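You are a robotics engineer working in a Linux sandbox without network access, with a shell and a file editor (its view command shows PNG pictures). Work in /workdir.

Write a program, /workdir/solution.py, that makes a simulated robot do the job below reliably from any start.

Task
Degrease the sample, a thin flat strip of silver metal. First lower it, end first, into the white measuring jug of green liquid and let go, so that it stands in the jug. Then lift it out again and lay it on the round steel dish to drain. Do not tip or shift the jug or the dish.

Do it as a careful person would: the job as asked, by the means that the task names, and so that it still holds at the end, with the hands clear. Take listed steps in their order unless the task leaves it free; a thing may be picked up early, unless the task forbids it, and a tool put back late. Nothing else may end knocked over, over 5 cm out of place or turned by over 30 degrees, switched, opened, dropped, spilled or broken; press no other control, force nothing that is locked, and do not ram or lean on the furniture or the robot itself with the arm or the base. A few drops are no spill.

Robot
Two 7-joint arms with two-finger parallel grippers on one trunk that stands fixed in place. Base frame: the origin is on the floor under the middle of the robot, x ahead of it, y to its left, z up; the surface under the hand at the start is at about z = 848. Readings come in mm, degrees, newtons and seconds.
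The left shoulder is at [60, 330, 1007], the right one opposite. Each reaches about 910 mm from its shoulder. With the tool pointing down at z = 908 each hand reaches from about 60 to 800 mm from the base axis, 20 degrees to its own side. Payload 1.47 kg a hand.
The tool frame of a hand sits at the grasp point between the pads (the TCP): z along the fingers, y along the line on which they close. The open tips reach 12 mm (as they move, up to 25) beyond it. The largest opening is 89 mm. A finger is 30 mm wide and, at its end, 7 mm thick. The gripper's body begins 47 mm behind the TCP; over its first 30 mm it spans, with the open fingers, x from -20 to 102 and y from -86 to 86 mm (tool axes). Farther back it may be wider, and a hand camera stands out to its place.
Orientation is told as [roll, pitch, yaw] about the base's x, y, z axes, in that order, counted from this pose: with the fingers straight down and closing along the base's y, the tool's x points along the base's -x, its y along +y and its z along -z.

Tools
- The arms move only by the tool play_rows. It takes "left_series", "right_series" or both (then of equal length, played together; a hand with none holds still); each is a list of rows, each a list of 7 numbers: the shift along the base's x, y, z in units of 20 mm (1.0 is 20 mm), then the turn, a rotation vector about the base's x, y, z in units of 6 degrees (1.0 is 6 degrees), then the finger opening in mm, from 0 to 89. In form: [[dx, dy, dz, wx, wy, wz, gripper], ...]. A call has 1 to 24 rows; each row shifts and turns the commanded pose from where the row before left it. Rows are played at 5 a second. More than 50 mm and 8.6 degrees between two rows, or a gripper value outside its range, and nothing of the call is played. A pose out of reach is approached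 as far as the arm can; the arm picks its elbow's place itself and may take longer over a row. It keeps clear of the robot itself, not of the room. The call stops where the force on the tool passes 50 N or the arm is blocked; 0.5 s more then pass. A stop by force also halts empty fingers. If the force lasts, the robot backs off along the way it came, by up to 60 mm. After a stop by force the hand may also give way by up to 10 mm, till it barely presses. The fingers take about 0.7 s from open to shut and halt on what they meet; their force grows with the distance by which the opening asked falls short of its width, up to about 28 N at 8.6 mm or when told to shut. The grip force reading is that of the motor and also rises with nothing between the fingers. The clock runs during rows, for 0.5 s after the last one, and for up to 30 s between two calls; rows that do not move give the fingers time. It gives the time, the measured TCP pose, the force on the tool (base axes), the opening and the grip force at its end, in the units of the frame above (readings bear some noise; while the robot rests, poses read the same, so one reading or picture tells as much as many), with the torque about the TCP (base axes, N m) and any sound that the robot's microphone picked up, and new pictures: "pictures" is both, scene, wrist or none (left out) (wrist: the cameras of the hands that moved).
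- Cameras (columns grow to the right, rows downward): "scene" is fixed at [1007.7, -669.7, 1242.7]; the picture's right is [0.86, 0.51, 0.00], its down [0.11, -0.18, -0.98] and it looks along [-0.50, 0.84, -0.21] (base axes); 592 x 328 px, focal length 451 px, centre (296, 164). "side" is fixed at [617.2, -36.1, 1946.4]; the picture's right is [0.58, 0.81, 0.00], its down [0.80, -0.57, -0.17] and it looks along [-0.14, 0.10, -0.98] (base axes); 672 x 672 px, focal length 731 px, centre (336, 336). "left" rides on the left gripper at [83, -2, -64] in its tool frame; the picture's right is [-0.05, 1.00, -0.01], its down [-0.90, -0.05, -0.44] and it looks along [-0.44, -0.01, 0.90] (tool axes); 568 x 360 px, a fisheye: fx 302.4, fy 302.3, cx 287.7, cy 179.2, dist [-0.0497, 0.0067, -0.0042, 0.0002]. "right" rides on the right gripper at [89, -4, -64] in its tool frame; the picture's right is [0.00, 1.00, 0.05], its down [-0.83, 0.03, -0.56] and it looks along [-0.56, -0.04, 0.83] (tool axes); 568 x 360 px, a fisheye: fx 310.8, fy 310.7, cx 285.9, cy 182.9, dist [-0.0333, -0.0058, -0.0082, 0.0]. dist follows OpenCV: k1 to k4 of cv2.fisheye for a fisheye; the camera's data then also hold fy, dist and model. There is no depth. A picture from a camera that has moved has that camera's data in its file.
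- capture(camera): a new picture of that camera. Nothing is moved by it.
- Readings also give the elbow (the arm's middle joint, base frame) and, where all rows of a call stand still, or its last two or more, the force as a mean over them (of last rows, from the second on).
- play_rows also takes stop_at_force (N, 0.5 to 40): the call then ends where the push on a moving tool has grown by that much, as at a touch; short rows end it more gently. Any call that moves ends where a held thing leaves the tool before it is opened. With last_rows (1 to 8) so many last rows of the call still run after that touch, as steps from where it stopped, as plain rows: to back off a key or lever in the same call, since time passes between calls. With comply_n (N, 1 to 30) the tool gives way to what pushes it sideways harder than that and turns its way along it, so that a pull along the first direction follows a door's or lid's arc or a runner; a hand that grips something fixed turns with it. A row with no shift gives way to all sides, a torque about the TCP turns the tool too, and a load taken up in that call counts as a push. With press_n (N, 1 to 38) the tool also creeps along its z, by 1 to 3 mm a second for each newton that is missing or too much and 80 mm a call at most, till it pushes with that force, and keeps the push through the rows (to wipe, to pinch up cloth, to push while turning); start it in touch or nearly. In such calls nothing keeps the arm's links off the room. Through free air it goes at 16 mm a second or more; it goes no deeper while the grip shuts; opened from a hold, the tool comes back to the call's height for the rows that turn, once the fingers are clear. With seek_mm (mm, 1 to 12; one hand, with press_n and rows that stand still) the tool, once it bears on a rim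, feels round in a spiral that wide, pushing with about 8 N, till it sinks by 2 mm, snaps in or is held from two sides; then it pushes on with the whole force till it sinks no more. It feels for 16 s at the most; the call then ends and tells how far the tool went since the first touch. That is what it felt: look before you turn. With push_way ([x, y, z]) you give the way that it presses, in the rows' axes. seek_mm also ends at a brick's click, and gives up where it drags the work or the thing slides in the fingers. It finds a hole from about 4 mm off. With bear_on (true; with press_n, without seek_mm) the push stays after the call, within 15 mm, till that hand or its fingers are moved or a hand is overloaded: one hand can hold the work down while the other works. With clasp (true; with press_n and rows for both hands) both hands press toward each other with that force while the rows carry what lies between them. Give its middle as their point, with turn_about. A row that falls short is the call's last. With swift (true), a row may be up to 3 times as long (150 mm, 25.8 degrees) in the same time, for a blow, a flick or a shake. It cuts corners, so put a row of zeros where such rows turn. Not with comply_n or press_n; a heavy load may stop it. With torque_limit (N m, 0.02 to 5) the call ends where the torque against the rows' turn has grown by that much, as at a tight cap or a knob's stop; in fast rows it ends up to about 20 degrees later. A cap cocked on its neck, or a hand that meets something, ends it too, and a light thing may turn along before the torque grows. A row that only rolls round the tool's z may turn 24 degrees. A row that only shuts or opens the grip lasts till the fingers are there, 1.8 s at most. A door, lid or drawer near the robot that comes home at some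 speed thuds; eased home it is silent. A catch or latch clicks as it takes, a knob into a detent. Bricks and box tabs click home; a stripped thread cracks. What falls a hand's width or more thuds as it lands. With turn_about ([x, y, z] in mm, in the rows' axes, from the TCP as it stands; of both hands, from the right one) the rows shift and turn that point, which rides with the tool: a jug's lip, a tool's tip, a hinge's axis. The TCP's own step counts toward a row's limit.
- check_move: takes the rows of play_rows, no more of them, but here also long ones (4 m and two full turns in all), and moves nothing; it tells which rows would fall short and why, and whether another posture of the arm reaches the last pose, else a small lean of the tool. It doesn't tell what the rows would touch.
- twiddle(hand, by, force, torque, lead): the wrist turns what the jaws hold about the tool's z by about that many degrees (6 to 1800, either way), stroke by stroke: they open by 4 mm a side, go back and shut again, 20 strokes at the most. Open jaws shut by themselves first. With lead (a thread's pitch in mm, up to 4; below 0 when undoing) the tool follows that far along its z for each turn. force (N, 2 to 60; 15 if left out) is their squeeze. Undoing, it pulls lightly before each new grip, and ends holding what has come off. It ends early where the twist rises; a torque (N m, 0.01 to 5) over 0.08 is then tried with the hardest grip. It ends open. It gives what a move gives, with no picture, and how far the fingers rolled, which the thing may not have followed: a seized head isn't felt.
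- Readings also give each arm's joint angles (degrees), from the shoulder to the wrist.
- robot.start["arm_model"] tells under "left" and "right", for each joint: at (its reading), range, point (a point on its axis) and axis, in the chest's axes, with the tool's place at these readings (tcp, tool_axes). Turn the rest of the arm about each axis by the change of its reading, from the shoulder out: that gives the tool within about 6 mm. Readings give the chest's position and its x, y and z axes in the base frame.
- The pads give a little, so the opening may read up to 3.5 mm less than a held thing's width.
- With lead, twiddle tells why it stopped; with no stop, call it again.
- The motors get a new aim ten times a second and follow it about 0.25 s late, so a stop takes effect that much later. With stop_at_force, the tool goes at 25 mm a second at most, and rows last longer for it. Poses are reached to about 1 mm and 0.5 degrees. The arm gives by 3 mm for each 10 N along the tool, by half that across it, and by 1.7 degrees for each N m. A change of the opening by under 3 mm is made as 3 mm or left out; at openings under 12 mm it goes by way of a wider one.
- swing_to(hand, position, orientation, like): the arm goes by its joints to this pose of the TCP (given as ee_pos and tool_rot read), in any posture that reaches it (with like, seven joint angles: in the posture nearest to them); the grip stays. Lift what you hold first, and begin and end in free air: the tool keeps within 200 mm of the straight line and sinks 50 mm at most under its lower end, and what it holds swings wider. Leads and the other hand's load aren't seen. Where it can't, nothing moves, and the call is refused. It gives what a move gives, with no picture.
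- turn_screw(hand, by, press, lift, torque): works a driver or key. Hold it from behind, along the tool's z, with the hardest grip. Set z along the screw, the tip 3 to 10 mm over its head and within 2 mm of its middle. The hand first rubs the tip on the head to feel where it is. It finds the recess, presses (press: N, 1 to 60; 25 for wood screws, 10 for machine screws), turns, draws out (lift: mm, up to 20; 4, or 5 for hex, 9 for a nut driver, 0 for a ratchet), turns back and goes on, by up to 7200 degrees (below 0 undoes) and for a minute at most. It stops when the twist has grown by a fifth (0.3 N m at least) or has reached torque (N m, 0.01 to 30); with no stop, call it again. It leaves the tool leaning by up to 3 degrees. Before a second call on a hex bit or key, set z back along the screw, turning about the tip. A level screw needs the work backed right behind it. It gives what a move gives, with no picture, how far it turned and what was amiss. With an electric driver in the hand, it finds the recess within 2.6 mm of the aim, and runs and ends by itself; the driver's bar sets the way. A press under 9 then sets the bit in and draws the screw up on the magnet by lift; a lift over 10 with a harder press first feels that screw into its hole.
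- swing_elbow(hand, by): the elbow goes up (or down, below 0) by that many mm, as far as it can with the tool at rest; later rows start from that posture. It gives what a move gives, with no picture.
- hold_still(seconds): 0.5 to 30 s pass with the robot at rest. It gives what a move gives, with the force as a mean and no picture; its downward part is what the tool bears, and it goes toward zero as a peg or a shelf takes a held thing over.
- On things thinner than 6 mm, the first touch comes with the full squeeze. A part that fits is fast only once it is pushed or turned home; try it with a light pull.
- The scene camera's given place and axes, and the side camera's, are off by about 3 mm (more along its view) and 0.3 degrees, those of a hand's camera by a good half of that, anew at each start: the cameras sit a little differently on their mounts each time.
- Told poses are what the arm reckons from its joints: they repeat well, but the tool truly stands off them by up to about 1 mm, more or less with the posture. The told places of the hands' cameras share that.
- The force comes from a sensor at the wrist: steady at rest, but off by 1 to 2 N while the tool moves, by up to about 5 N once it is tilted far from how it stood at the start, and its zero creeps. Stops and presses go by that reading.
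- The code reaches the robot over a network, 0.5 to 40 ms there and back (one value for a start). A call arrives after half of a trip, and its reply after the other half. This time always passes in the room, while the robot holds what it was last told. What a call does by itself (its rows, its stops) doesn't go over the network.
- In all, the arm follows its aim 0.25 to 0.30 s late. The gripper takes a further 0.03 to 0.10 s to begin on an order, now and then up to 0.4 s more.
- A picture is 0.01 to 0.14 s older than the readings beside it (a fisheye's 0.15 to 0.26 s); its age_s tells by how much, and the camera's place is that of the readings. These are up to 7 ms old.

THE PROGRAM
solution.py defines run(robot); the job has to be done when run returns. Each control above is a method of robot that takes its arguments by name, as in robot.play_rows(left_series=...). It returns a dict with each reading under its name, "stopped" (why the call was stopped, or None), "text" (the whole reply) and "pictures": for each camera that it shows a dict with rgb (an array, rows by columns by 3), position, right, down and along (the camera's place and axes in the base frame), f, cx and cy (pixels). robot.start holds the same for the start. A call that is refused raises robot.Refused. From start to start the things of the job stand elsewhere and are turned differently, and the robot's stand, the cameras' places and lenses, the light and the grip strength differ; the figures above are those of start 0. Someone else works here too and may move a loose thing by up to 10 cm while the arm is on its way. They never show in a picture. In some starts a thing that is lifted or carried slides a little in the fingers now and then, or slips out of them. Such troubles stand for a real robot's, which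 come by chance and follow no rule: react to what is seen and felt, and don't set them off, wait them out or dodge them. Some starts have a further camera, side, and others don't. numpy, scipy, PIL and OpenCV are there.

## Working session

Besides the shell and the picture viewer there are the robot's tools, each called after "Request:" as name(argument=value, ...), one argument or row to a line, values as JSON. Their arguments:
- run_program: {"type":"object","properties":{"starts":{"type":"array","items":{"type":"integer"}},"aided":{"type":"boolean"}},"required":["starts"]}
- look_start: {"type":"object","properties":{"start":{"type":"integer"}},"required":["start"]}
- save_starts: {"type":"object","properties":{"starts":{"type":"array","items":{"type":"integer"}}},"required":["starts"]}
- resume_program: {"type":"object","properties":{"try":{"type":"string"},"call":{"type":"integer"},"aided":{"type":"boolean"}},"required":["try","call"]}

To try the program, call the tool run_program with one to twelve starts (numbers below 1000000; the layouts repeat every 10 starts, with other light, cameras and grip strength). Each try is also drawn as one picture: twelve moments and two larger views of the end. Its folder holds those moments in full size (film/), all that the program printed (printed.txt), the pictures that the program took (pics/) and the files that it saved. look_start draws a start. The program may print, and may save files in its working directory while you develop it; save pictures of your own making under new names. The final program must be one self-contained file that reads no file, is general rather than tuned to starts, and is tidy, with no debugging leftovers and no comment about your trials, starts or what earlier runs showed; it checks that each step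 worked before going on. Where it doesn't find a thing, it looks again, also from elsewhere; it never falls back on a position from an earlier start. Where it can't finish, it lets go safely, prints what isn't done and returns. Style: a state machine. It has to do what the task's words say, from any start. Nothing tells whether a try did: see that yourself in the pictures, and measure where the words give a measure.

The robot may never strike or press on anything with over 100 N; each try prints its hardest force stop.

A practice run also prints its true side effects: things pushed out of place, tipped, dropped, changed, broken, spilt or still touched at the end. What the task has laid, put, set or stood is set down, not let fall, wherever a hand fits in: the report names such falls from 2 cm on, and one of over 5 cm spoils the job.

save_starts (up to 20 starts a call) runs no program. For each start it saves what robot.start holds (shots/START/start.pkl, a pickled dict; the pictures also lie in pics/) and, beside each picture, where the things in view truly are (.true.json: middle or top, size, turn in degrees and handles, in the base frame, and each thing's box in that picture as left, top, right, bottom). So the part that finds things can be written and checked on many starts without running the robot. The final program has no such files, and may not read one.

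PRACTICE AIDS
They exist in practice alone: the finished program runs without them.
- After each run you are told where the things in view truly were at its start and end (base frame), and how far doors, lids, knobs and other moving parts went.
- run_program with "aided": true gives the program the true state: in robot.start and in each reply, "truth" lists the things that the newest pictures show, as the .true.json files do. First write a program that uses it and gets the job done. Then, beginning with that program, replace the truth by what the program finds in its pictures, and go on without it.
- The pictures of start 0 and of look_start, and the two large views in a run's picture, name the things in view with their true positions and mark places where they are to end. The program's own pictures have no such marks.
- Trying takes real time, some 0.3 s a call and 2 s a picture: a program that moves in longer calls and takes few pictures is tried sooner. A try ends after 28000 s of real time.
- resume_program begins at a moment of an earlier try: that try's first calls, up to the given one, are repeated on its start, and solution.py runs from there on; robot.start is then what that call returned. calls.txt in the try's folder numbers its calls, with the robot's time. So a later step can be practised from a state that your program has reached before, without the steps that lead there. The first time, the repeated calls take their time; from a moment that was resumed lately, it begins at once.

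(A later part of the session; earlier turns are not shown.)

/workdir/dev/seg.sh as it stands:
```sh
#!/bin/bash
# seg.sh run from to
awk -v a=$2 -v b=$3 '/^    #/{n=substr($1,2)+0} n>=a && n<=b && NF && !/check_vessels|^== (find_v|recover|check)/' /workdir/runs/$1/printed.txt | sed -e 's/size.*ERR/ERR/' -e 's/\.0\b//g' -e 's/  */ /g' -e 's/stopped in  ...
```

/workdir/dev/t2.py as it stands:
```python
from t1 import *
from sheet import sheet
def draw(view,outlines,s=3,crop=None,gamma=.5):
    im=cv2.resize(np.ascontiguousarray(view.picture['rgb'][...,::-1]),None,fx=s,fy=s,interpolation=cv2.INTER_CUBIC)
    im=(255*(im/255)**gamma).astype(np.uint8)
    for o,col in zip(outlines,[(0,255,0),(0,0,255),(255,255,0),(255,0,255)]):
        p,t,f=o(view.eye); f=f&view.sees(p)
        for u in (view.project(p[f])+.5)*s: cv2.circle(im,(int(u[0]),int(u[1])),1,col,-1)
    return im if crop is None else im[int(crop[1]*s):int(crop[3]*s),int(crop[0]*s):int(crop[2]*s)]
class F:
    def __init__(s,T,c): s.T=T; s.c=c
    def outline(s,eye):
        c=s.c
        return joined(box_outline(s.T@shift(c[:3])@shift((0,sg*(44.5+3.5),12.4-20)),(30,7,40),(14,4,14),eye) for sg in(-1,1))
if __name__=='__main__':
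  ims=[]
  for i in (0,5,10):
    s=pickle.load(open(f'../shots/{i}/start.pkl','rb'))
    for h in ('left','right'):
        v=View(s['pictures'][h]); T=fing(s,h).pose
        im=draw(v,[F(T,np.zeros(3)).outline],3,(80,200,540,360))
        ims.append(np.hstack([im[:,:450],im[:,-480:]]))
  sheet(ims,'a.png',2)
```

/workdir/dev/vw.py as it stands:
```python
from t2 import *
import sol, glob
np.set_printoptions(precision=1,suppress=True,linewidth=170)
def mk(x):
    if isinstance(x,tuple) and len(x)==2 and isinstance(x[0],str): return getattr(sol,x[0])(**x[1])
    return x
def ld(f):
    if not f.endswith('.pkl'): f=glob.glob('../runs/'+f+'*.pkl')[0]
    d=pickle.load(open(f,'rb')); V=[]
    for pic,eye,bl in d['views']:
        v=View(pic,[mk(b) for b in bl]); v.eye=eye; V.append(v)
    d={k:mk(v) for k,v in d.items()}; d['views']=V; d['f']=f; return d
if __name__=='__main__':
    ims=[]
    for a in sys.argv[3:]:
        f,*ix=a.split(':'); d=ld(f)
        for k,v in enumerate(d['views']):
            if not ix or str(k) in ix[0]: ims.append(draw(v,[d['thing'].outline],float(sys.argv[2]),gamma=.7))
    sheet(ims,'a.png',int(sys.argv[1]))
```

```bash
cd /workdir && cat src/4_plan.py
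```

```text
# ---------------------------------------------------------------------------- planning

CLUTTER = 45.0      # the hand's body stays this high, over whatever else lies on the table
HOVER = 58.0        # every approach and retreat is a steep, straight move of at least this length
SLACK = 14.0        # the open fingers are this much wider than the strip
RIM_GAP = 4.5       # the strip is stood this far short of the jug's rim, leaning by one of LEANS
LEANS = (11, 13, 16, 20)
SLANTS = (0, 15, 25, 30, 35, 40, 50, 60)
DIRECTIONS = range(0, 360, 15)


@dataclass
class Move:
    """Where an arm takes or leaves the strip; `grasp` is the tool's pose in the strip's frame.

    With a `sag`, the strip arrives that much steeper, lands on its free end and pivots between the pads.
    A `path` holds the motions by which a grasped strip is rearranged, each from where it was grasped.
    """
    arm: Arm
    strip: Strip
    grasp: np.ndarray
    cost: float = 0.0
    sag: float = 0.0
    path: tuple = ()

    @property
    def tool(self):
        return self.strip.pose @ self.grasp

    @property
    def span(self):
        """The strip's size between the pads."""
        return abs(self.grasp[:3, 1]) @ self.strip.size

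    def to(self, pose):
        """The same hold with the strip at another pose, at the cost of the turn that leads there."""
        return replace(self, strip=self.strip.at(pose), cost=norm(turn_between(self.strip.pose, pose)) / 150)

    def pivoted(self, angle):
        """The grasp after the strip's free end has sunk by that angle."""
        return turn(Y, angle, carry(self.grasp, PAD_MIDDLE) * X) @ self.grasp

    def steeper(self, angle):
        """The state in which the strip has landed and has yet to pivot by that angle."""
        pose = self.strip.pose @ turn(Y, -angle, -self.strip.size * (0.5, 0, 0.5))
        return Move(self.arm, self.strip.at(pose), self.pivoted(angle))

    def held_as(self, hold):
        """The move with the hold as it has turned out above the place."""
        sag = hold.strip.rise - self.strip.rise
        sag *= sag > 8 and -5 < self.strip.rise < 45
        return replace(self, grasp=hold.pivoted(-sag), sag=sag)


def cheapest(moves):
    return min(moves, key=lambda move: move.cost)


def grasp_at(strip, inset, depth, slant, roll):
    """The finger tips' middles `inset` from the strip's +x end and `depth` past its middle plane."""
    tips = shift((strip.length / 2 - inset, 0, -depth)) @ turn(Y, 180 + slant)
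    return tips @ shift(-tip_reach(strip.width) * Z) @ turn(Z, roll)


def edge_grasp(strip, slant, roll, cover):
    """A grasp by the edges that reaches `cover` in from the strip's +x end, slanted toward that end."""
    if slant:
        beyond = cover * cos(slant) / 2
        if strip.tilt < 45:
            beyond = min(beyond, cover * cos(slant) - PAD / 2 + 2)
        return grasp_at(strip, cover - beyond * cos(slant), beyond * sin(slant) + 0.5, slant, roll)
    return grasp_at(strip, cover - PAD / 2, strip.thickness / 2 + (3 if strip.tilt > 45 else -0.5), 0, roll)


def face_grasp(strip, slant, roll, cover):
    """The same by the faces."""
    return turn(X, 90) @ edge_grasp(replace(strip, width=strip.thickness, thickness=strip.width), slant, roll, cover)


def ways_round(strip):
    """The strip with each end as its +x end and each face as its +z face, unless that points down."""
    turned = (strip.at(strip.pose @ turn(Z, end) @ turn(X, face)) for end, face in product((0, 180), repeat=2))
    return [each for each in turned if min(each.pose[2, 0], each.pose[2, 2]) > -0.7]


class Planner:
    """Chooses arms, grasps and directions so that all later steps stay within easy reach."""

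    def __init__(self, arms, jug, dish, failed=()):
        """`failed` holds tool poses that have led to a setback."""
        self.arms, self.jug, self.dish, self.failed = arms, jug, dish, failed
        self.obstacles = np.vstack([jug.surface(), dish.surface()])
        self.later_costs = {}

    @property
    def table(self):
        return self.jug.foot[2]

    def later(self, key, plan):
        if key not in self.later_costs:
            self.later_costs[key] = plan().cost
        return self.later_costs[key]

    def lift(self, strip):
        """How far the strip has to rise from its pose before it may be carried sideways."""
        rims = [vessel.centre[2] + 25 - strip.bottom for vessel in (self.jug, self.dish)
                if strip.boxes().gaps(vessel.surface())[0] < 15]
        return max([HOVER, *rims])

    def lifted(self, move):
        """The tool's pose with the strip lifted clear; where reach is short, a standing strip is also righted."""
        flat, move = move.strip.tilt < 45, move.steeper(move.sag)
        pose = above(move.strip.pose, self.lift(move.strip))
        if flat or move.arm.effort(pose @ move.grasp) < 2:
            return pose @ move.grasp
        righted = pose @ turn(Y, -azimuth_of(pose[2, ::2]), -move.strip.length / 2 * X)
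        return min(pose @ move.grasp, righted @ move.grasp, key=move.arm.effort)

    def dip_cover(self, strip):
        """How much of the strip's end the fingers may cover and still stay above the jug's rim."""
        return np.clip(strip.length - (self.jug.height - self.jug.floor) / cos(LEANS[0]) - 6, 16, PAD)

    def finger_gap(self, move):
        near = self.obstacles[norm(self.obstacles - place_of(move.tool)) < 110]
        fingers = [move.arm.fingers(move.tool, move.span + more) for more in (0, SLACK)]
        if fingers[0].corners()[..., 2].min() < min(self.table, move.strip.bottom) - 2:
            return -np.inf
        return min(boxes.gaps(near).min() for boxes in fingers)

    def pose_cost(self, arm, tool):
        body = arm.body(tool)
        room = min(body.gaps(self.obstacles).min(), body.corners()[..., 2].min() - self.table - CLUTTER + 10)
        if room < 4:
            return np.inf
        failures = sum(norm(place_of(tool - other)) < 12 and norm(turn_between(tool, other)) < 15
                       for other in self.failed)
        return 3 * np.exp((4 - room) / 4) + arm.effort(tool, LADEN_SWING if arm.load else 0) + 4 * failures

    def reach_cost(self, move):
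        cost = self.pose_cost(move.arm, move.tool)
        if cost < np.inf:
            cost += max(map(move.arm.effort, (withdrawn(move.tool, HOVER), self.lifted(move))))
        return cost

    def best_cover(self, arm, strip, grasp, covers):
        """The grasp(cover) that best weighs a firm hold against room for the fingers."""
        moves = []
        for cover in covers:
            move = Move(arm, strip, grasp(cover))
            gap = self.finger_gap(move)
            move.cost = (max(PAD - cover, 0) / 5) ** 2 + max(3 - gap, 0) ** 2
            moves.append(move)
            if gap > 3 or gap == -np.inf:
                break
        return cheapest(moves)

    def take(self, strip, onward):
        """The best way to take the strip for the step `onward`."""
        covers = np.arange(PAD if onward == self.lay else self.dip_cover(strip), 9, -1.5)
        if onward == self.lay and not self.jug.holds(strip):
            covers = [(strip.length + PAD) / 2, *covers]
        moves = []
        for turned, arm, slant, roll in product(ways_round(strip), self.arms, SLANTS, (0, 180)):
            move = self.best_cover(arm, turned, partial(edge_grasp, turned, slant, roll), covers)
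            move.cost += slant / 40 + (slant / 26) ** 3
            if moves and move.cost >= cheapest(moves).cost:
                continue
            move.cost += self.reach_cost(move)
            if move.cost < np.inf:
                key = (onward.__name__, arm.name, slant, roll, move.grasp[0, 3] > strip.length / 4)
                move.cost += self.later(key, lambda: onward(move))
            moves.append(move)
        return cheapest(moves)

    def retake_cost(self, strip, azimuth, lean):
        """What it costs to take the strip for the dish once it has been stood like this and has settled."""
        settled = strip.at(standing(strip, self.jug, azimuth, lean + 3))
        return self.later((azimuth, lean), lambda: self.take(settled, self.lay))

    def dip(self, hold):
        """The best way to stand the held strip in the jug, leaning away from the hand."""
        options = []
        for lean, azimuth in product(LEANS, DIRECTIONS):
            move = hold.to(standing(hold.strip, self.jug, azimuth, lean, gap=RIM_GAP))
            move.cost += (lean - LEANS[0]) / 2 + self.reach_cost(move)
            options.append((move, azimuth, lean))
        best = replace(hold, cost=np.inf)
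        for move, azimuth, lean in sorted(options, key=lambda option: option[0].cost):
            if move.cost + 2 < best.cost:
                move.cost += min(self.retake_cost(hold.strip, azimuth, lean), 25)
                best = cheapest([best, move])
        return best

    def lay(self, hold):
        """The best way to lay the held strip on the dish, the held end as low as the fingers allow."""
        moves, alone = [], Planner(self.arms, self.dish, self.dish)
        for end, margin, contact, cost in [(0, 15, 0.5, 0)] if hold.sag else [(0, 6, 0.5, 0), (180, 14, 0.36, 2)]:
            rest = resting(hold.strip, self.dish, 0, margin) @ turn(Z, end)
            for raised in np.arange(0.5, 15, 0.5):
                pose = rest @ turn(Y, -raised, -contact * hold.strip.length * X)
                if alone.finger_gap(hold.to(pose)) > 2.5:
                    break
            for azimuth in DIRECTIONS:
                move = hold.to(turn(Z, azimuth, self.dish.foot) @ pose)
                move.cost += cost + raised / 8 + (self.reach_cost(move) if self.finger_gap(move) > 1 else np.inf)
                moves.append(move)
        return cheapest(moves)

    def put_back(self, place, hold):
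        """The best way to lay the held strip on the table, as the strip `place` lay."""
        moves = [hold.to(turned.pose) for turned in ways_round(place)] if place else []
        return cheapest([replace(hold, cost=np.inf)] + [replace(move, cost=self.reach_cost(move)) for move in moves])

    def pivoting(self, plan, hold):
        """The best move by a plan that lays the strip down, even if it hangs too steeply for that."""
        best = plan(hold)
        for sag in range(10, 80, 10):
            if 2 + sag / 4 < best.cost:
                move = plan(replace(hold, grasp=hold.pivoted(-sag), sag=sag))
                move.cost += sag / 4
                best = cheapest([best, move])
        return best

    def drag(self, strip, goal):
        """The best way to pinch a lying strip with the finger tips' corners and slide it toward the goal."""
        way, moves = (goal - strip.centre) * (1, 1, 0), []
        for turned, arm, slant, roll in product(ways_round(strip), self.arms, range(0, 51, 10), (0, 180)):
            depth = strip.thickness / 2 - 0.5 - PAD / 2 * sin(slant)
            pinch = Move(arm, turned, grasp_at(turned, 25, depth, slant, roll), slant / 20)
            pinch.cost += self.reach_cost(pinch) if self.finger_gap(pinch) > 2 else np.inf
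            for swerve in range(-60, 61, 20):
                step = min(norm(way), 80) * heading(azimuth_of(way) + swerve)
                stages = [pinch.to(shift(part * step) @ turned.pose) for part in (0.3, 0.6, 1)]
                free = pinch.cost < np.inf and all(
                    min(self.finger_gap(each), each.strip.boxes().gaps(self.obstacles)[0]) > 8 for each in stages)
                cost = max(self.pose_cost(arm, each.tool) for each in stages) if free else np.inf
                moves.append(replace(pinch, cost=pinch.cost + cost + abs(swerve) / 10, path=(shift(step + Z),)))
        return cheapest(moves)

    def way_in_jug(self, strip, azimuth):
        """Poses that right a standing strip on its foot, lift it a little and lean it toward the azimuth."""
        foot, axis = carry(strip.pose, -strip.length / 2 * X), unit(np.cross(strip.pose[:3, 0], Z))
        poses = [above(turn(axis, part * (90 - strip.rise), foot) @ strip.pose, 4.5) for part in (0.3, 0.65, 1)]
        middle = poses[-1].copy()
        middle[:3, 3] = self.jug.foot + (self.jug.floor + strip.length / 2 + 10) * Z
        end = above(standing(strip, self.jug, azimuth, LEANS[0], gap=RIM_GAP), 10)
        return [*poses, middle, min(end, end @ turn(X, 180), key=lambda pose: norm(turn_between(middle, pose)))]

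    def restand(self, strip, limit):
        """The best way to stand the strip in the jug so that taking it costs under `limit`, or nearer to that."""
        best, options = Move(self.arms[0], strip, np.eye(4), np.inf), []
        retakes = {azimuth: self.retake_cost(strip, azimuth, LEANS[0]) for azimuth in DIRECTIONS}
        if min(retakes.values()) >= limit:
            return best
        prospects = {azimuth: min(cost + 15 * (other != azimuth) + abs(wrap(other - azimuth)) / 4
                                  for other, cost in retakes.items()) for azimuth in DIRECTIONS}
        for turned, arm, grasp, slant, roll in product(ways_round(strip), self.arms, (edge_grasp, face_grasp),
                                                       range(0, 91, 15), (0, 180)):
            move = self.best_cover(arm, turned, partial(grasp, turned, slant, roll), np.arange(24, 7, -1.5))
            move.cost += self.pose_cost(arm, move.tool) + arm.effort(withdrawn(move.tool, HOVER))
            options += [(move.cost + cost, move, azimuth) for azimuth, cost in prospects.items()]
        for cost, move, azimuth in sorted(options, key=lambda option: option[0]):
            if cost + 1 < best.cost:
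                stages = [move.to(pose) for pose in self.way_in_jug(move.strip, azimuth)]
                cost += max(each.cost + self.pose_cost(each.arm, each.tool) + max(2 - self.finger_gap(each), 0) ** 2
                            for each in stages[2:])
                path = tuple(each.strip.pose @ inverse(move.strip.pose) for each in stages)
                best = cheapest([best, replace(move, cost=cost, path=path)])
        return best
```

```bash
cd /workdir && bash dev/seg.sh 017_start205 158 232 | cut -c1-170; grep -n "class Vessel" -A95 src/1_geometry.py
```

```text
 #163 272s play_ r [570.6 -161.3 1103. ] F[-0.1 0. -2.8] g40/21.7 bar [578, -173, 1014] y122 t83 rel [-40.9 -0.1 80.3] 
 SEE measure_hold v46 sup 0.70 [0.67, 0.54, 0.87, 0] strip [573.5 -167.3 1016.7] az 34.1 tilt 90 ERR [-4.5 6.7 3.7] (yaw 122 tilt 83)
 PLAN dip right cost 13.2 slant 126 roll 0 g [86. 0. -6.7] az 165 rise 79 tool [671. 65.4 1004.6] span 40 sag 0
== dip #173 t=274 cpu=115
 #174 289s swing r [670.7 66.1 1137.5] F[0. -0.2 -2.9] g40/20.8 dq 1 bar [700, 58, 1053] y165 t72 rel [-40.5 0.4 80.1] 
 SEE measure_hold v49 sup 0.77 [0.8, 0.63, 0.9, 0.89] strip [700.4 58.2 1059.7] az 165.2 tilt 72.7 ERR [-0.6 0.2 5.7] (yaw 165 tilt 72)
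 SEE drift v52 sup 0.80 [0.8] jug [715.4 52.8 959. ] r 49.2 h 112.3 handle 52 ERR [-2.6 0.2 1. ] yaw 48
 #180 295s play_ r [668.8 65.4 1135.4] F[-0.1 0. -2.8] g40/21.9 bar [690, 59, 1048] y165 t78 rel [-40.4 0.6 80.6] 
 SEE measure_hold v53 sup 0.76 [0.8, 0.6, 0.88, 0.84] strip [689.5 60.2 1055.1] az 165.1 tilt 79.2 ERR [0.5 0.2 7.1] (yaw 165 tilt 78)
 SEE drift v56 sup 0.74 [0.74] jug [715.1 52.1 959. ] r 49.2 h 112.3 handle 52 ERR [-2.8 -0.6 1. ] yaw 48
 #186 300s play_ r [669. 64.3 1135.5] F[-0.1 0. -2.6] g40/21.9 bar [690, 58, 1048] y165 t78 rel [-40.4 0.7 80.6] 
 #187 306s play_ r [668.9 63.9 1041.4] F[0.2 0.3 -2.5] g40/21.9 bar [690, 58, 954] y165 t78 rel [-40.4 0.2 80.5] 
 #188 308s play_ r [668.7 63.9 1021.8] F[-0.4 0.3 -2.5] g40/21.6 bar [689, 58, 935] y165 t78 rel [-40.6 0.3 79.6] 
 #189 310s play_ r [669. 63.9 1012.8] F[-0.1 0.1 -2.6] g40/21.5 bar [690, 58, 926] y165 t78 rel [-40.1 0.2 80. ] STOP
 #190 311s play_ r [668. 64. 1012.9] F[0.2 0.3 -0.1] g53.5/0.2 bar [689, 58, 921] y167 t78 
 #191 313s play_ r [668.1 63.6 1069.9] F[-0.2 0. -0.3] g53.5/0 bar [689, 58, 921] y167 t78 
== find_strip #191 t=313 cpu=122
 #192 315s swing r [630.4 50.4 1084.4] F[0.1 0.1 -0.4] g53.5/0 dq 4 bar [689, 58, 921] y167 t78 
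 #195 318s swing r [663.4 -2.3 1081.2] F[-0.6 -0.1 0. ] g53.5/0 dq 2 bar [689, 58, 921] y167 t78 
 SEE drift v57 sup 0.60 [0.54, 0.65] jug [714.1 51.6 959. ] r 49.2 h 112.3 handle 52 ERR [-2.8 -1. 1. ] yaw 48
 SEE strip_near v58 sup 0.64 [0.7, 0.59] strip [685.1 54.9 922. ] az 162.9 tilt 81.8 ERR [-3.9 -3.1 1. ] (yaw 167 tilt 78)
 SEE strip_near v59 sup 0.61 [0.5, 0.69] strip [705.9 50.8 913. ] az 165.9 tilt 58.4 ERR [16.9 -7.2 -8. ] (yaw 167 tilt 78)
 SEE strip_near v60 sup 0.65 [0.39, 0.81] strip [706.7 48.3 913.7] az 157.9 tilt 57.5 ERR [17.7 -9.7 -7.3] (yaw 167 tilt 78)
== choose_grasp #197 t=319 cpu=147
 PLAN take right cost 53.9 slant 50 roll 180 g [66.2 0. 7.7] az 158 rise 56.9 tool [666.7 63. 964.9] span 40 sag 0
 PLAN restand left cost 36.9 slant 75 roll 180 g [87.6 0. 4.9] az 158 rise 56.9 tool [658.3 67. 984.4] span 40 sag 0
== rearrange #197 t=319 cpu=158
 #198 351s swing r [498.3 -189.9 1145.9] F[-0.4 0.2 -0.1] g53.5/0.1 dq 0 bar [689, 58, 921] y167 t78 
 #199 352s swing r [333.3 -377.5 1210.9] F[0.1 0.3 -0.1] g53.5/0 dq 9 bar [689, 58, 921] y167 t78 
 #200 354s play_ l [328.3 377.6 1208.3] F[-0.2 0.3 0.2] g54/0.1 bar [689, 58, 921] y167 t78 
 #201 356s swing l [494.4 224.1 1125.2] F[0.3 0.5 0.2] g54/0.1 dq 0 bar [689, 58, 921] y167 t78 
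 #202 358s swing l [659.4 71.3 1042.4] F[-0.4 0. -0.1] g54/0 dq 1 bar [689, 58, 921] y167 t78 
 #203 360s play_ l [659.9 71.7 1015.8] F[-0.2 0.4 0.1] g54/0.1 bar [689, 58, 921] y167 t78 
 SEE offset_of v61 sup 0.83 [0.83] strip [708. 47.2 911.3] az 157.8 tilt 57.5 ERR [19. -10.8 -9.7] (yaw 167 tilt 78)
 #206 363s play_ l [658. 67.3 993.1] F[-0.1 0.7 0.3] g54/0 bar [689, 58, 921] y167 t78 
 SEE offset_of v62 sup 0.71 [0.71] strip [707.2 48.6 912.9] az 157.9 tilt 57.5 ERR [18.2 -9.4 -8.1] (yaw 167 tilt 78)
 #209 366s play_ l [659.1 68. 985.2] F[0.1 0.4 0.5] g54/0.1 bar [689, 58, 921] y167 t78 
 #210 368s play_ l [659.3 68.3 985. ] F[0.5 0.8 0.6] g40.8/21.5 bar [689, 59, 922] y155 t78 rel [-25.8 -3.5 65.3] 
 #211 370s play_ l [681.4 59.1 1002.5] F[-0.3 0.7 -2.4] g40/20.2 bar [701, 52, 934] y120 t87 rel [-25.8 -1.9 66.8] 
 #212 372s play_ l [708.8 48.2 1013.2] F[0.2 0.8 -2.7] g40/20.3 bar [716, 46, 942] y-6 t99 rel [-25.1 -1.7 67. ] 
 #213 375s play_ l [740.3 36.1 1018.3] F[0. 0.5 -2.8] g40/20.2 bar [737, 40, 947] y-16 t108 rel [-22.7 -2.3 67.7] 
 #214 377s play_ l [710.5 53.3 1020.7] F[-0.4 0.3 -2.7] g40/19.3 bar [708, 56, 948] y-14 t106 rel [-21.7 -1.6 69.5] 
 #215 383s play_ l [714.6 94.4 1017.8] F[0.1 0. -3.4] g40/19.7 bar [715, 80, 946] y-35 t91 rel [-17.4 1. 71.1] 
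 #216 384s play_ l [715.9 100.8 1017.1] F[-0.2 0.3 -3.4] g40/19.5 bar [715, 83, 946] y81 t88 rel [-15.8 1. 71.6] 
 #217 388s play_ l [716.2 99.8 995.1] F[-0.1 0.1 -2.9] g40/19.8 bar [716, 82, 924] y83 t88 rel [-15.8 0.3 71.6] 
REARRANGE: the strip has found no support
 #218 390s play_ l [714.5 99.6 1063.8] F[-0.3 0.5 -2.9] g40/20.1 bar [714, 82, 993] y88 t87 rel [-15.5 0.6 71.3] 
 SEE measure_hold v65 sup 0.69 [0.47, 0.72, 0.79, 0] strip [714.7 84.5 984.4] az 91.4 tilt 83.9 ERR [0.7 3.5 -8.6] (yaw 88 tilt 87)
 PLAN pivoting left cost 999 slant 70 roll 180 g [80.4 0. 6.5] az 0 rise 18.8 tool [933.9 -48.1 919.2] span 40 sag 0
 PLAN dip left cost 999 slant 70 roll 180 g [80.4 0. 6.5] az 91 rise 83.9 tool [714.5 99.5 1063.6] span 40 sag 0
 PLAN pivoting left cost 999 slant 70 roll 180 g [80.4 0. 6.5] az 91 rise 83.9 tool [714.5 99.5 1063.6] span 40 sag 0
CHECK_HOLD: the strip can't be set down as it is held
 #229 396s play_ l [713.8 99.3 1065.7] F[0. 0.6 -3.7] g40/19.9 bar [714, 81, 995] y88 t87 rel [-14.7 -0.1 71.5] 
 SEE measure_hold v70 sup 0.72 [0.48, 0.73, 0.83, 0] strip [714.1 84.8 988.5] az 92.5 tilt 84.5 ERR [0.1 2.8 -6.5] (yaw 88 tilt 87)
 PLAN pivoting left cost 999 slant 69 roll 180 g [78.9 0. 7.3] az 0 rise 19.3 tool [931.8 -48.1 920.7] span 40 sag 0
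 PLAN dip left cost 999 slant 69 roll 180 g [78.9 0. 7.3] az 93 rise 84.5 tool [713.8 99.6 1066.3] span 40 sag 0
 PLAN pivoting left cost 999 slant 69 roll 180 g [78.9 0. 7.3] az 93 rise 84.5 tool [713.8 99.6 1066.3] span 40 sag 0
CHECK_HOLD: the strip can't be set down as it is held
186:class Vessel:
187-    """A round open vessel with a straight, flaring wall; `foot` is where its axis meets the table."""
188-    foot: np.ndarray
189-    radius: float
190-    height: float
191-    wall: float
192-    floor: float
193-    taper: float
194-
195-    @property
196-    def centre(self):
197-        return self.foot + self.height * Z
198-
199-    @property
200-    def mouth(self):
201-        return self.radius - self.wall
202-
203-    @property
204-    def floor_radius(self):
205-        return self.mouth * self.taper
206-
207-    def under(self, strip):
208-        return norm((strip.centre - self.foot)[:2]) < self.radius
209-
210-    def holds(self, strip):
211-        return (norm((strip.centre - self.foot)[:2]) < 0.7 * self.radius
212-                and self.floor - 7 < strip.bottom - self.foot[2] < self.floor + 35)
213-
214-    def ring(self, radius, height, count):
215-        angles = np.arange(count) * 360 / count
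216-        return self.foot + radius * heading(angles) + height * Z, heading(angles + 90)
217-
218-    def rings(self):
219-        return [(self.radius, self.height - 0.7, 90), (self.mouth, self.height - 0.7, 45)]
220-
221-    def outline(self, eye):
222-        points, tangents = joined(self.ring(*ring) for ring in self.rings())
223-        return points, tangents, ~self.walls_off(eye, points)
224-
225-    def surface(self):
226-        rings = [(self.radius, self.height, 100), (self.mouth, self.height, 100)]
227-        rings += [(self.radius * (self.taper + (1 - self.taper) * part), self.height * part, 36)
228-                  for part in (0.3, 0.5, 0.7, 0.87)]
229-        return np.vstack([self.ring(*ring)[0] for ring in rings])
230-
231-    def hides(self, eye, points):
232-        """Whether each point is behind the wall, or in line with the rim, whose edges would pass for its own."""
233-        crossing = eye + (points - eye) * (self.centre[2] - eye[2]) / np.minimum(points - eye, -1e-3)[..., 2:]
234-        on_rim = abs(norm(crossing - self.centre) - self.mouth - self.wall / 2) < self.wall
235-        return on_rim | self.walls_off(eye, points)
236-
237-    def walls_off(self, eye, points):
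238-        """Whether the line of sight to each point crosses the wall below the rim."""
239-        local, way = points - self.foot, eye - points
240-        to_rim = np.clip((self.height - local[..., 2]) / np.maximum(way[..., 2], 1e-3), 0, 1)
241-        steps = to_rim[..., None] * np.linspace(0.1, 1, 8)
242-        line = local[..., None, :] + steps[..., None] * way[..., None, :]
243-        bore = np.interp(line[..., 2], (self.floor, self.height), (self.floor_radius, self.mouth))
244-        inside = norm(line[..., :2]) < bore + self.wall / 2
245-        on_floor = norm(local[..., :2]) < self.floor_radius + 1
246-        return (inside.any(-1) | on_floor) & ~inside.all(-1) & (local[..., 2] < self.height - 2)
247-
248-
249-@dataclass
250-class Dish(Vessel):
251-    radius: float = 75.0
252-    height: float = 42.0
253-    wall: float = 2.5
254-    floor: float = 14.0
255-    taper: float = 0.86
256-
257-    def rings(self):
258-        return super().rings() + [(self.floor_radius, self.floor, 45)]
259-
260-    def surface(self):
261-        floor = [self.ring(radius, self.floor, int(radius))[0] for radius in np.arange(self.floor_radius, 5, -12)]
262-        return np.vstack([super().surface(), *floor])
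263-
264-
265-@dataclass
266-class Jug(Vessel):
267-    radius: float = 48.0
268-    height: float = 110.0
269-    wall: float = 3.0
270-    floor: float = 4.0
271-    taper: float = 0.85
272-    handle: float | None = None
273-
274-    def hides(self, eye, points):
275-        local = points - self.centre
276-        sunk = (norm(local[..., :2]) < self.mouth) & (local[..., 2] < -0.36 * self.height)
277-        return sunk | super().hides(eye, points)
278-
279-    def handle_outline(self, eye):
280-        """The two outer edges of the handle."""
281-        bends = np.array([(1.1, 0.95), (1.35, 0.94), (1.6, 0.87), (1.72, 0.76), (1.7, 0.4), (1.3, 0.25)])
```

```bash
cd /workdir && cat src/2_vision.py
```

```text
# ---------------------------------------------------------------------------- vision

SEARCH_AREA = np.array([(200, 1050), (-600, 600)])
EDGE_WINDOW = 40
PAD_MIDDLE = 18 * Z     # the point of the tool about which a held strip pivots


class View:
    """One picture, with its camera and the bodies that may stand in the way in it."""

    def __init__(self, picture, blockers=()):
        self.picture, self.blockers = picture, list(blockers)
        self.eye = np.array(picture["position"], float)
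        self.axes = np.array([picture["right"], picture["down"], picture["along"]], float).T
        smooth = cv2.GaussianBlur(np.asarray(picture["rgb"], np.float32), (0, 0), 0.7)
        red, green, blue = cv2.split(np.log(smooth + 12))
        self.tones = cv2.merge([(red + green + blue) / 3, 1.5 * (red - green), 1.2 * (green - blue)])

    def behind(self, *bodies):
        view = copy(self)
        view.blockers = [*self.blockers, *bodies]
        return view

    def project(self, points):
        local, lens = (points - self.eye) @ self.axes, self.picture
        if lens.get("model") == "fisheye":
            aside = norm(local[..., :2]) + 1e-9
            angle = np.minimum(np.arctan2(aside, local[..., 2]), 1.4)
            scale = angle * np.polyval([*lens["dist"][::-1], 1], angle ** 2) / aside
        else:
            scale = 1 / np.maximum(local[..., 2], 1)
        focal = np.array([lens["f"], lens.get("fy", lens["f"])])
        return local[..., :2] * scale[..., None] * focal + (lens["cx"] - 0.5, lens["cy"] - 0.5)

    def sees(self, points):
        pixels, size = self.project(points), np.array(self.tones.shape[1::-1])
        seen = ((pixels > 3) & (pixels < size - 4)).all(-1)
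        seen &= unit(points - self.eye) @ self.axes[:, 2] > cos(56)
        for blocker in self.blockers:
            seen &= ~blocker.hides(self.eye, points)
        return seen

    def sample(self, pixels):
        return cv2.remap(self.tones, pixels.astype(np.float32), None, cv2.INTER_LINEAR,
                         borderMode=cv2.BORDER_REPLICATE)

    def across(self, points, tangents):
        """The pixels of outline points, the outline's normals there and how little it is foreshortened."""
        pixels = self.project(points)
        along = unit(self.project(points + tangents) - pixels)
        return pixels, along[:, ::-1] * (1, -1), norm(np.cross(unit(points - self.eye), tangents))

    def profiles(self, pixels, normals, window):
        line = pixels[:, None] + np.arange(-window, window + 1)[:, None] * normals[:, None]
        aside = 2 * (normals[:, ::-1] * (1, -1))[:, None]
        return sum(self.sample(line + side * aside) for side in (-1, 0, 1)) / 3

    def contrast(self, pixels, normals):
        """How much the outline's two sides differ, in colour more than in brightness."""
        tones = self.profiles(pixels, normals, 5)
        return norm((tones[:, :4].mean(1) - tones[:, -4:].mean(1)) * (0.25, 1, 1))

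    def edges(self, pixels, normals, window):
        """How clearly an edge runs along the outline at each whole pixel's offset from it."""
        tones = self.profiles(pixels, normals, window + 1)
        step = norm(tones[:, 2:] - tones[:, :-2])
        around = gaussian_filter1d(step, 3.5, axis=1)
        return (step - around) / (around + 0.06)

    def from_above(self, grid):
        """The picture laid on a level grid of points, and where that is in sight."""
        seen = cv2.resize(self.sees(grid[::5, ::5]).astype(np.float32), grid.shape[1::-1])
        return self.sample(self.project(grid)), cv2.erode(seen, np.ones((7, 7)))


def edge_field(views, grid):
    """Edge directions on the grid as doubled angles, averaged over the views."""
    field, weight = 0, 0
    for view in views:
        tones, seen = view.from_above(grid)
        tones = cv2.GaussianBlur(tones, (0, 0), 0.8)
        slope = np.gradient(tones, axis=1) + 1j * np.gradient(tones, axis=0)
        field = field + seen * (slope ** 2).sum(-1) / ((abs(slope) ** 2).sum(-1) + 0.05 ** 2)
        weight = weight + seen
    return field / (weight + 0.4)


class Search:
    """Tries outlines at every place of an area."""
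    STEP, LAYER, BORDER = 2, 4, 48

    def __init__(self, views, area, height):
        xs, ys = np.meshgrid(*(np.arange(*span, self.STEP, dtype=float) for span in area))
        self.views, self.grid, self.layers = views, np.stack([xs, ys, np.full_like(xs, height)], -1), {}

    def layer(self, index):
        if index not in self.layers:
            field = edge_field(self.views, self.grid + index * self.LAYER * Z)
            self.layers[index] = np.pad(field, self.BORDER).astype(np.complex64)
        return self.layers[index]

    def match(self, points, tangents):
        """How well the edges follow a line that is given from each place of the grid."""
        total, (rows, columns) = 0, self.grid.shape[:2]
        cells = np.round(points / (self.STEP, self.STEP, self.LAYER)).astype(int) + (self.BORDER, self.BORDER, 0)
        for (column, row, index), way in zip(cells, unit(tangents[:, :2])):
            total -= (self.layer(index)[row:row + rows, column:column + columns] * complex(*way) ** -2).real
        return np.maximum(total / len(points), 0.01)

    def best(self, scores):
        """The three best places, the best first, each with the index of the score that won there."""
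        score = np.max(scores, 0)
        cells = zip(*np.nonzero((score == maximum_filter(score, 25)) & (score > 0.1)))
        return [(self.grid[cell], np.argmax([each[cell] for each in scores]))
                for cell in sorted(cells, key=lambda cell: -score[cell])[:3]]


def vessel_guesses(kind, views, table):
    """The likeliest places of a vessel of that kind on a table of roughly that height."""
    model, scores = kind(np.zeros(3)), []
    search = Search(views, SEARCH_AREA, table + model.height)
    rims = list(product(model.radius * np.arange(0.93, 1.06, 0.03), range(-16, 17, 8)))
    for rim in rims:
        quarters = zip(*(np.split(part, 4) for part in model.ring(*rim, 96)))
        scores.append(np.prod([search.match(*quarter) for quarter in quarters], 0) ** 0.25)
    return [kind(place + (rims[index][1] - model.height) * Z) for place, index in search.best(scores)]


def strip_guesses(strip, views, area, table, rests=((0, 0),)):
    """The likeliest poses of the strip; each of `rests` is a height of its lower end and a slope."""
    search, poses, scores = Search(views, area, table + strip.thickness), [], []
    for (height, rise), azimuth in product(rests, range(0, 360, 3)):
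        if rise or azimuth < 180:
            pose = sloped((height + strip.length / 2 * sin(rise)) * Z, azimuth, rise)
            sides = []
            for (along, out, count), sign in product(((X, Y, 24), (Y, X, 10)), (-0.5, 0.5)):
                side = (np.linspace(-0.45, 0.45, count)[:, None] * along + sign * out) * strip.size
                sides.append(search.match(carry(pose, side), np.tile(pose[:3, :3] @ along, (count, 1))))
            ends = [cv2.dilate(end, np.ones((3, 3))) for end in sides[2:]]
            scores.append((sides[0] * sides[1]) ** 0.3 * (ends[0] * ends[1]) ** 0.2)
            poses.append(pose @ shift(-strip.thickness / 2 * Z))
    return [strip.at(shift(place) @ poses[index]) for place, index in search.best(scores)]


def support(outline, views, slack=1, coloured=False):
    """The share of an outline's visible length that lies on edges, or on edges between two colours."""
    found = total = 0
    for view in views:
        points, tangents, facing = outline(view.eye)
        seen = facing & view.sees(points)
        if seen.any():
            pixels, normals, weights = view.across(points[seen], tangents[seen])
            hits = np.clip(view.edges(pixels, normals, slack + 8)[:, 8:-8].max(1) / 0.5, 0, 1)
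            if coloured:
                hits *= np.interp(view.contrast(pixels, normals), (0.05, 0.15), (0, 1))
            found, total = found + hits @ weights, total + weights.sum()
    return found / max(total, 30)


def fit(build, spread, views, rounds=4):
    """The thing build(change) whose outline lies best on the pictures' edges.

    `spread` tells by how much each number of the change is expected to differ from zero.
    """
    spread, random = np.array(spread, float), np.random.default_rng(0)
    best = np.zeros(len(spread))
    for width in 1.2 * 0.6 ** np.arange(rounds):
        shapes = [build((best + nudge) * spread).outline for nudge in (0, *0.01 * np.eye(len(spread)))]
        edges, rates = [], []
        for view in views:
            points, tangents, facing = shapes[0](view.eye)
            seen = facing & view.sees(points)
            if seen.any():
                pixels, normals, weights = view.across(points[seen], tangents[seen])
                moved = np.array([view.project(shape(view.eye)[0][seen]) for shape in shapes[1:]])
                rates.append(((moved - pixels) * normals).sum(-1) / 0.01)
                edges.append(weights[:, None] * view.edges(pixels, normals, EDGE_WINDOW))
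        if not edges:
            break
        tries = [anneal(np.vstack(edges), np.hstack(rates), best, width * part, random)
                 for part in (1, 1, 0.5, 0.2, 0.05)]
        best = max(tries, key=lambda found: found[0])[1]
    return build(best * spread)


def anneal(edges, rates, start, width, random):
    """Cross-entropy search, given the edges across each point and how fast the points move."""
    def score(numbers, table):
        at = np.clip((numbers - start) @ rates + EDGE_WINDOW, 0, 2 * EDGE_WINDOW - 0.001)
        index = at.astype(int) + np.arange(len(table)) * table.shape[1]
        value = table.take(index) * (1 - at % 1) + table.take(index + 1) * (at % 1)
        return value.mean(-1) - 0.006 * (numbers ** 2).sum(-1)

    mean, scatter = start, width ** 2 * np.eye(len(start))
    for blur in (2, 1.5, 1.5, 1, 1, 0.7, 0.7, 0.5, 0.5, 0.5):
        drawn = random.multivariate_normal(mean, scatter, 400)
        table = gaussian_filter1d(np.maximum(edges, 0), blur, axis=1)
        elite = drawn[np.argsort(score(drawn, table))[-24:]]
        mean, scatter = elite[-10:].mean(0), 0.1 * scatter + np.atleast_2d(np.cov(elite.T))
    return score(mean, np.maximum(edges, 0)), mean


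def fit_vessel(vessel, views, reach, rise):
    """The vessel moved by about `reach`, raised by about `rise` and scaled to suit the pictures."""
    def build(change):
        scale = 1 + change[3]
        return replace(vessel, foot=vessel.foot + change[:3], radius=scale * vessel.radius,
                       height=scale * vessel.height, floor=scale * vessel.floor)

    return fit(build, [reach, reach, rise, 0.025], views)


def fit_handle(jug, views):
    def turned(way):
        return replace(jug, handle=way)

    rough = max(range(0, 360, 2), key=lambda way: support(turned(way).handle_outline, views, 2))
    return turned(rough)


def fit_lying(strip, views, reach, resize=False):
    """The strip moved in its own plane, and perhaps resized, to suit the pictures."""
    def build(change):
        moved = strip.at(strip.pose @ shift((*change[:2], 0)) @ turn(Z, change[2]))
        if resize:
            moved.length, moved.width = strip.length + change[3], strip.width + change[4]
            moved.pose = moved.pose @ shift(change[5] * Z)
        return moved

    sizes = [0.04 * strip.length, 0.04 * strip.width, 3] if resize else []
    return fit(build, [reach, reach, 3, *sizes], views)


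def fit_freely(strip, views, reach, twist):
    """The strip shifted by about `reach` and turned by about `twist` to suit the pictures."""
    def build(change):
        move = shift(change[:3])
        move[:3, :3] = Rotation.from_rotvec(change[3:], degrees=True).as_matrix()
        return strip.at(strip.pose @ move)

    return fit(build, [reach] * 3 + [twist] * 3, views)


def standing(strip, jug, azimuth, lean, skew=0.0, aside=0.0, gap=0.0):
    """The pose of a strip with its foot on the jug's floor that leans on the rim toward `azimuth`."""
    across = min(strip.width / 2 / cos(skew) + abs(aside), jug.mouth)
    contact = (np.sqrt(jug.mouth ** 2 - across ** 2) - gap) * heading(azimuth) + aside * heading(azimuth + 90)
    inside = ((jug.height - jug.floor) / cos(lean) - strip.width / 2 * abs(sin(skew))) / cos(skew)
    return (sloped(jug.centre + contact, azimuth, 90 - lean) @ turn(Z, skew)
            @ shift((strip.length / 2 - inside, 0, strip.thickness / 2)))


def fit_standing(strip, jug, views, rough):
    """The strip standing in the jug, roughly as these arguments of `standing` tell."""
    def build(change):
        return strip.at(standing(strip, jug, *(rough + change[:5])) @ shift(change[5] * X) @ turn(X, change[6]))

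    return fit(build, [5, 3, 1 + abs(rough[2]) / 4, 2.5, 1.2 + rough[4] / 10, 1.2, 1.5], views)


def resting(strip, dish, azimuth, margin):
    """The pose of a strip that climbs from the dish's floor to its rim toward `azimuth`."""
    low = np.sqrt(dish.floor_radius ** 2 - (strip.width / 2) ** 2) - margin
    high = np.sqrt(dish.mouth ** 2 - (strip.width / 2) ** 2)
    rise = np.degrees(np.arctan2(dish.height - dish.floor, low + high))
    end = dish.foot + dish.floor * Z - low * heading(azimuth)
    return sloped(end, azimuth, rise) @ shift((strip.length / 2, 0, strip.thickness / 2))


def fit_held(strip, tool, views):
    """The held strip, slid and pivoted between the pads to suit the pictures."""
    def moved(slide, pivot, across=0):
        return strip.at(strip.pose @ turn(Y, pivot, pads) @ shift((slide, 0, across)))

    def fitted(slide, pivot):
        def build(change):
            return replace(moved(slide + change[0], pivot + change[1], change[2]), width=strip.width + change[3])

        return fit(build, [3.5, 3, 1.5, 0.8], views)

    pads = carry(inverse(strip.pose) @ tool, PAD_MIDDLE) * X
    roughs = sorted(product((-12, 0, 12), range(-120, 31, 5)),
                    key=lambda rough: support(moved(*rough).outline, views, 3))
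    tries = [(fitted(0, 0), 0.03)] + [(fitted(*rough), 0) for rough in roughs[-3:]]
    return strip.at(max(tries, key=lambda tried: support(tried[0].outline, views) + tried[1])[0].pose)


def strip_candidates(guess, jug, dish, views):
    """Groups of fitted poses of the strip near the guess, the likelier ways to rest first."""
    def best_of(options, pose_of):
        return max(options, key=lambda option: support(guess.at(pose_of(*option)).outline, views, 3))

    def in_jug(leans=range(8, 34, 6), skews=(0,), asides=(0,), gaps=(0,)):
        if all(view.sees(jug.centre) for view in views):
            for skew, aside in product(skews, asides):
                ways = product(range(0, 360, 5), leans, [skew], [aside], gaps)
                yield fit_standing(guess, jug, views, best_of(ways, partial(standing, guess, jug)))

    if jug.holds(guess):
        yield [*in_jug(asides=(-6, 0, 6))]
    if dish.holds(guess):
        azimuth = azimuth_of(guess.pose[:3, 0] * guess.pose[2, 0])
        way = best_of(product(azimuth + np.arange(-8, 9, 4), range(0, 25, 3)), partial(resting, guess, dish))
        yield [fit_freely(guess.at(resting(guess, dish, *way)), views, 2, 1.5)]
    area, table = guess.centre[:2, None] + (-170, 170), jug.foot[2]
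    yield [*in_jug(), *(fit_lying(flat, views, 3) for flat in strip_guesses(guess, views, area, table))]
    rests = [*product([0], range(7, 64, 7)), *product([dish.floor], (13, 19)),
             *product((30, dish.height, jug.height), [0])]
    yield [*in_jug(skews=(-20, -10, 10, 20)), *in_jug(asides=(-18, -12, -6, 6, 12, 18)),
           *(fit_freely(raised, views, 3, 4) for raised in strip_guesses(guess, views, area, table, rests))]
    yield [*in_jug(leans=[1], asides=range(-18, 19, 6), gaps=range(3, 42, 6))]
```

```bash
cd /workdir && cat dev/ed.py && OMP_NUM_THREADS=1 python dev/vw.py 2 1 017_start205/v58 017_start205/v60 && sed -n 1,185p src/1_geometry.py
```

```text
import os
os.chdir('/workdir')
def sub(f,a,b):
    s=open(f).read(); assert s.count(a)==1,(f,a,s.count(a)); open(f,'w').write(s.replace(a,b))
def between(f,a,b,new):
    s=open(f).read(); i=s.index(a); j=s.index(b,i) if b else len(s); open(f,'w').write(s[:i]+new+s[j:])
G,V,A,P,R,J=[f'src/{n}.py' for n in '1_geometry 2_vision 3_arm 4_plan 5_rig 6_job'.split()]Traceback (most recent call last):
  File "/workdir/dev/vw.py", line 16, in <module>
    f,*ix=a.split(':'); d=ld(f)
                          ~~^^^
  File "/workdir/dev/vw.py", line 8, in ld
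    if not f.endswith('.pkl'): f=glob.glob('../runs/'+f+'*.pkl')[0]
                                 ~~~~~~~~~~~~~~~~~~~~~~~~~~~~~~~^^^
IndexError: list index out of range
```

View /workdir/dev/a.png

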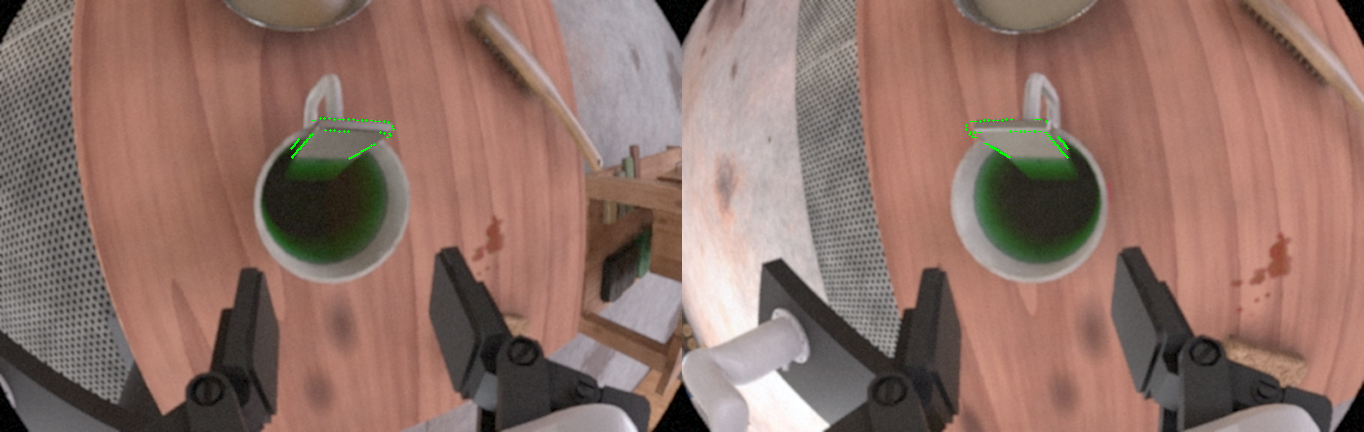

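```bash
cd /workdir/dev && OMP_NUM_THREADS=1 python vw.py 2 1.2 017_start205/v58 017_start205/v60; cd ..; sed -n 1,185p src/1_geometry.py
```

```text
"""Degrease the sample: stand the metal strip in the jug, then lay it on the dish.

Lengths are in mm and angles in degrees, in the base frame. A pose is a 4 x 4 matrix.
"""
from contextlib import contextmanager, suppress
from copy import copy
from dataclasses import dataclass, replace
from enum import Enum, auto
from functools import partial
from itertools import product, starmap

import cv2
import numpy as np
from scipy.ndimage import gaussian_filter1d, maximum_filter
from scipy.spatial.transform import Rotation

# ---------------------------------------------------------------------------- geometry

X, Y, Z = np.eye(3)


def sin(angle):
    return np.sin(np.radians(angle))


def cos(angle):
    return np.cos(np.radians(angle))


def wrap(angle):
    return (angle + 180) % 360 - 180


def norm(vectors):
    return np.linalg.norm(vectors, axis=-1)


def unit(vectors):
    return vectors / (norm(vectors)[..., None] + 1e-12)


def heading(azimuth):
    """The level unit vector(s) of that azimuth."""
    return np.stack([cos(azimuth), sin(azimuth), np.zeros(np.shape(azimuth))], -1)


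def azimuth_of(vector):
    return np.degrees(np.arctan2(vector[1], vector[0]))


def shift(vector):
    pose = np.eye(4)
    pose[:3, 3] = vector
    return pose


def turn(axis, angle, point=(0, 0, 0)):
    """The pose(s) of a turn by the angle(s) about a unit axis through the point."""
    skew = np.array([[0, -axis[2], axis[1]], [axis[2], 0, -axis[0]], [-axis[1], axis[0], 0]])
    angle = np.asarray(angle, float)[..., None, None]
    pose = np.zeros(angle.shape[:-2] + (4, 4))
    pose[..., :3, :3] = np.eye(3) + sin(angle) * skew + (1 - cos(angle)) * (skew @ skew)
    pose[..., :3, 3] = point - pose[..., :3, :3] @ point
    pose[..., 3, 3] = 1
    return pose


def sloped(place, azimuth, rise):
    """A pose whose x axis climbs by `rise` toward `azimuth` and whose y axis is level."""
    return shift(place) @ turn(Z, azimuth) @ turn(Y, -rise)


def above(pose, height):
    return shift(height * Z) @ pose


def inverse(pose):
    return np.linalg.inv(pose)


def place_of(pose):
    return pose[..., :3, 3]


def carry(pose, points):
    """Points of the pose's own frame, told in the frame that the pose is given in."""
    return (pose[..., :3, :3] @ np.asarray(points, float)[..., None])[..., 0] + place_of(pose)


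def turn_between(first, second):
    return Rotation.from_matrix(second[:3, :3] @ first[:3, :3].T).as_rotvec(degrees=True)


@dataclass
class Boxes:
    """Boxes that are aligned with the axes of one pose."""
    pose: np.ndarray
    low: np.ndarray
    high: np.ndarray

    def corners(self):
        picks = np.array(list(product((False, True), repeat=3)))
        return carry(self.pose, np.where(picks, self.high[:, None], self.low[:, None]))

    def gaps(self, points):
        """For each box the distance to the nearest of the points; below zero if inside."""
        local = (points - place_of(self.pose)) @ self.pose[:3, :3]
        beyond = np.maximum(self.low[:, None] - local, local - self.high[:, None])
        return (norm(np.maximum(beyond, 0)) + np.minimum(beyond.max(-1), 0)).min(1, initial=1e3)

    def hides(self, eye, points):
        start = (eye - place_of(self.pose)) @ self.pose[:3, :3]
        way = ((points - eye) @ self.pose[:3, :3])[..., None, :] + 1e-9
        first, second = (self.low - start) / way, (self.high - start) / way
        enter, leave = np.minimum(first, second).max(-1), np.maximum(first, second).min(-1)
        return ((0 < enter) & (enter < leave) & (enter < 0.995)).any(-1)


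def box_outline(pose, size, counts, eye):
    """Points on a box's edges, the edges' directions there, and which of them face the eye."""
    half = np.asarray(size) / 2
    local_eye = (eye - place_of(pose)) @ pose[:3, :3]
    points, tangents, facing = [], [], []
    for axis, first, second in product(range(3), (-1, 1), (-1, 1)):
        signs = np.roll([0.0, first, second], axis)
        edge = np.tile(signs, (counts[axis], 1))
        edge[:, axis] = np.linspace(-1, 1, counts[axis] + 2)[1:-1]
        points.append(edge * half)
        tangents.append(np.tile(pose[:3, axis], (counts[axis], 1)))
        facing.append(np.full(counts[axis], (signs * local_eye > half).any()))
    return carry(pose, np.vstack(points)), np.vstack(tangents), np.concatenate(facing)


def joined(outlines):
    return tuple(np.concatenate(part) for part in zip(*outlines))


# ---------------------------------------------------------------------------- the things

@dataclass
class Strip:
    """The sample. Its pose lies at its middle, with x along it and z across its faces."""
    pose: np.ndarray
    length: float = 140.0
    width: float = 40.0
    thickness: float = 6.0

    @property
    def size(self):
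        return np.array([self.length, self.width, self.thickness])

    @property
    def centre(self):
        return place_of(self.pose)

    @property
    def bottom(self):
        return self.centre[2] - abs(self.pose[2, :3]) @ self.size / 2

    @property
    def tilt(self):
        return np.degrees(np.arccos(min(abs(self.pose[2, 2]), 1)))

    @property
    def rise(self):
        """The slope toward its +x end."""
        return np.degrees(np.arcsin(np.clip(self.pose[2, 0], -1, 1)))

    def at(self, pose):
        return replace(self, pose=pose)

    def boxes(self):
        return Boxes(self.pose, -self.size[None] / 2, self.size[None] / 2)

    def outline(self, eye):
        return box_outline(self.pose, self.size, (36, 16, 2), eye)

    def surface(self):
        return np.vstack([self.outline(Z)[0], self.boxes().corners()[0]])

    def hides(self, eye, points):
        return self.boxes().hides(eye, points)


@dataclass
```

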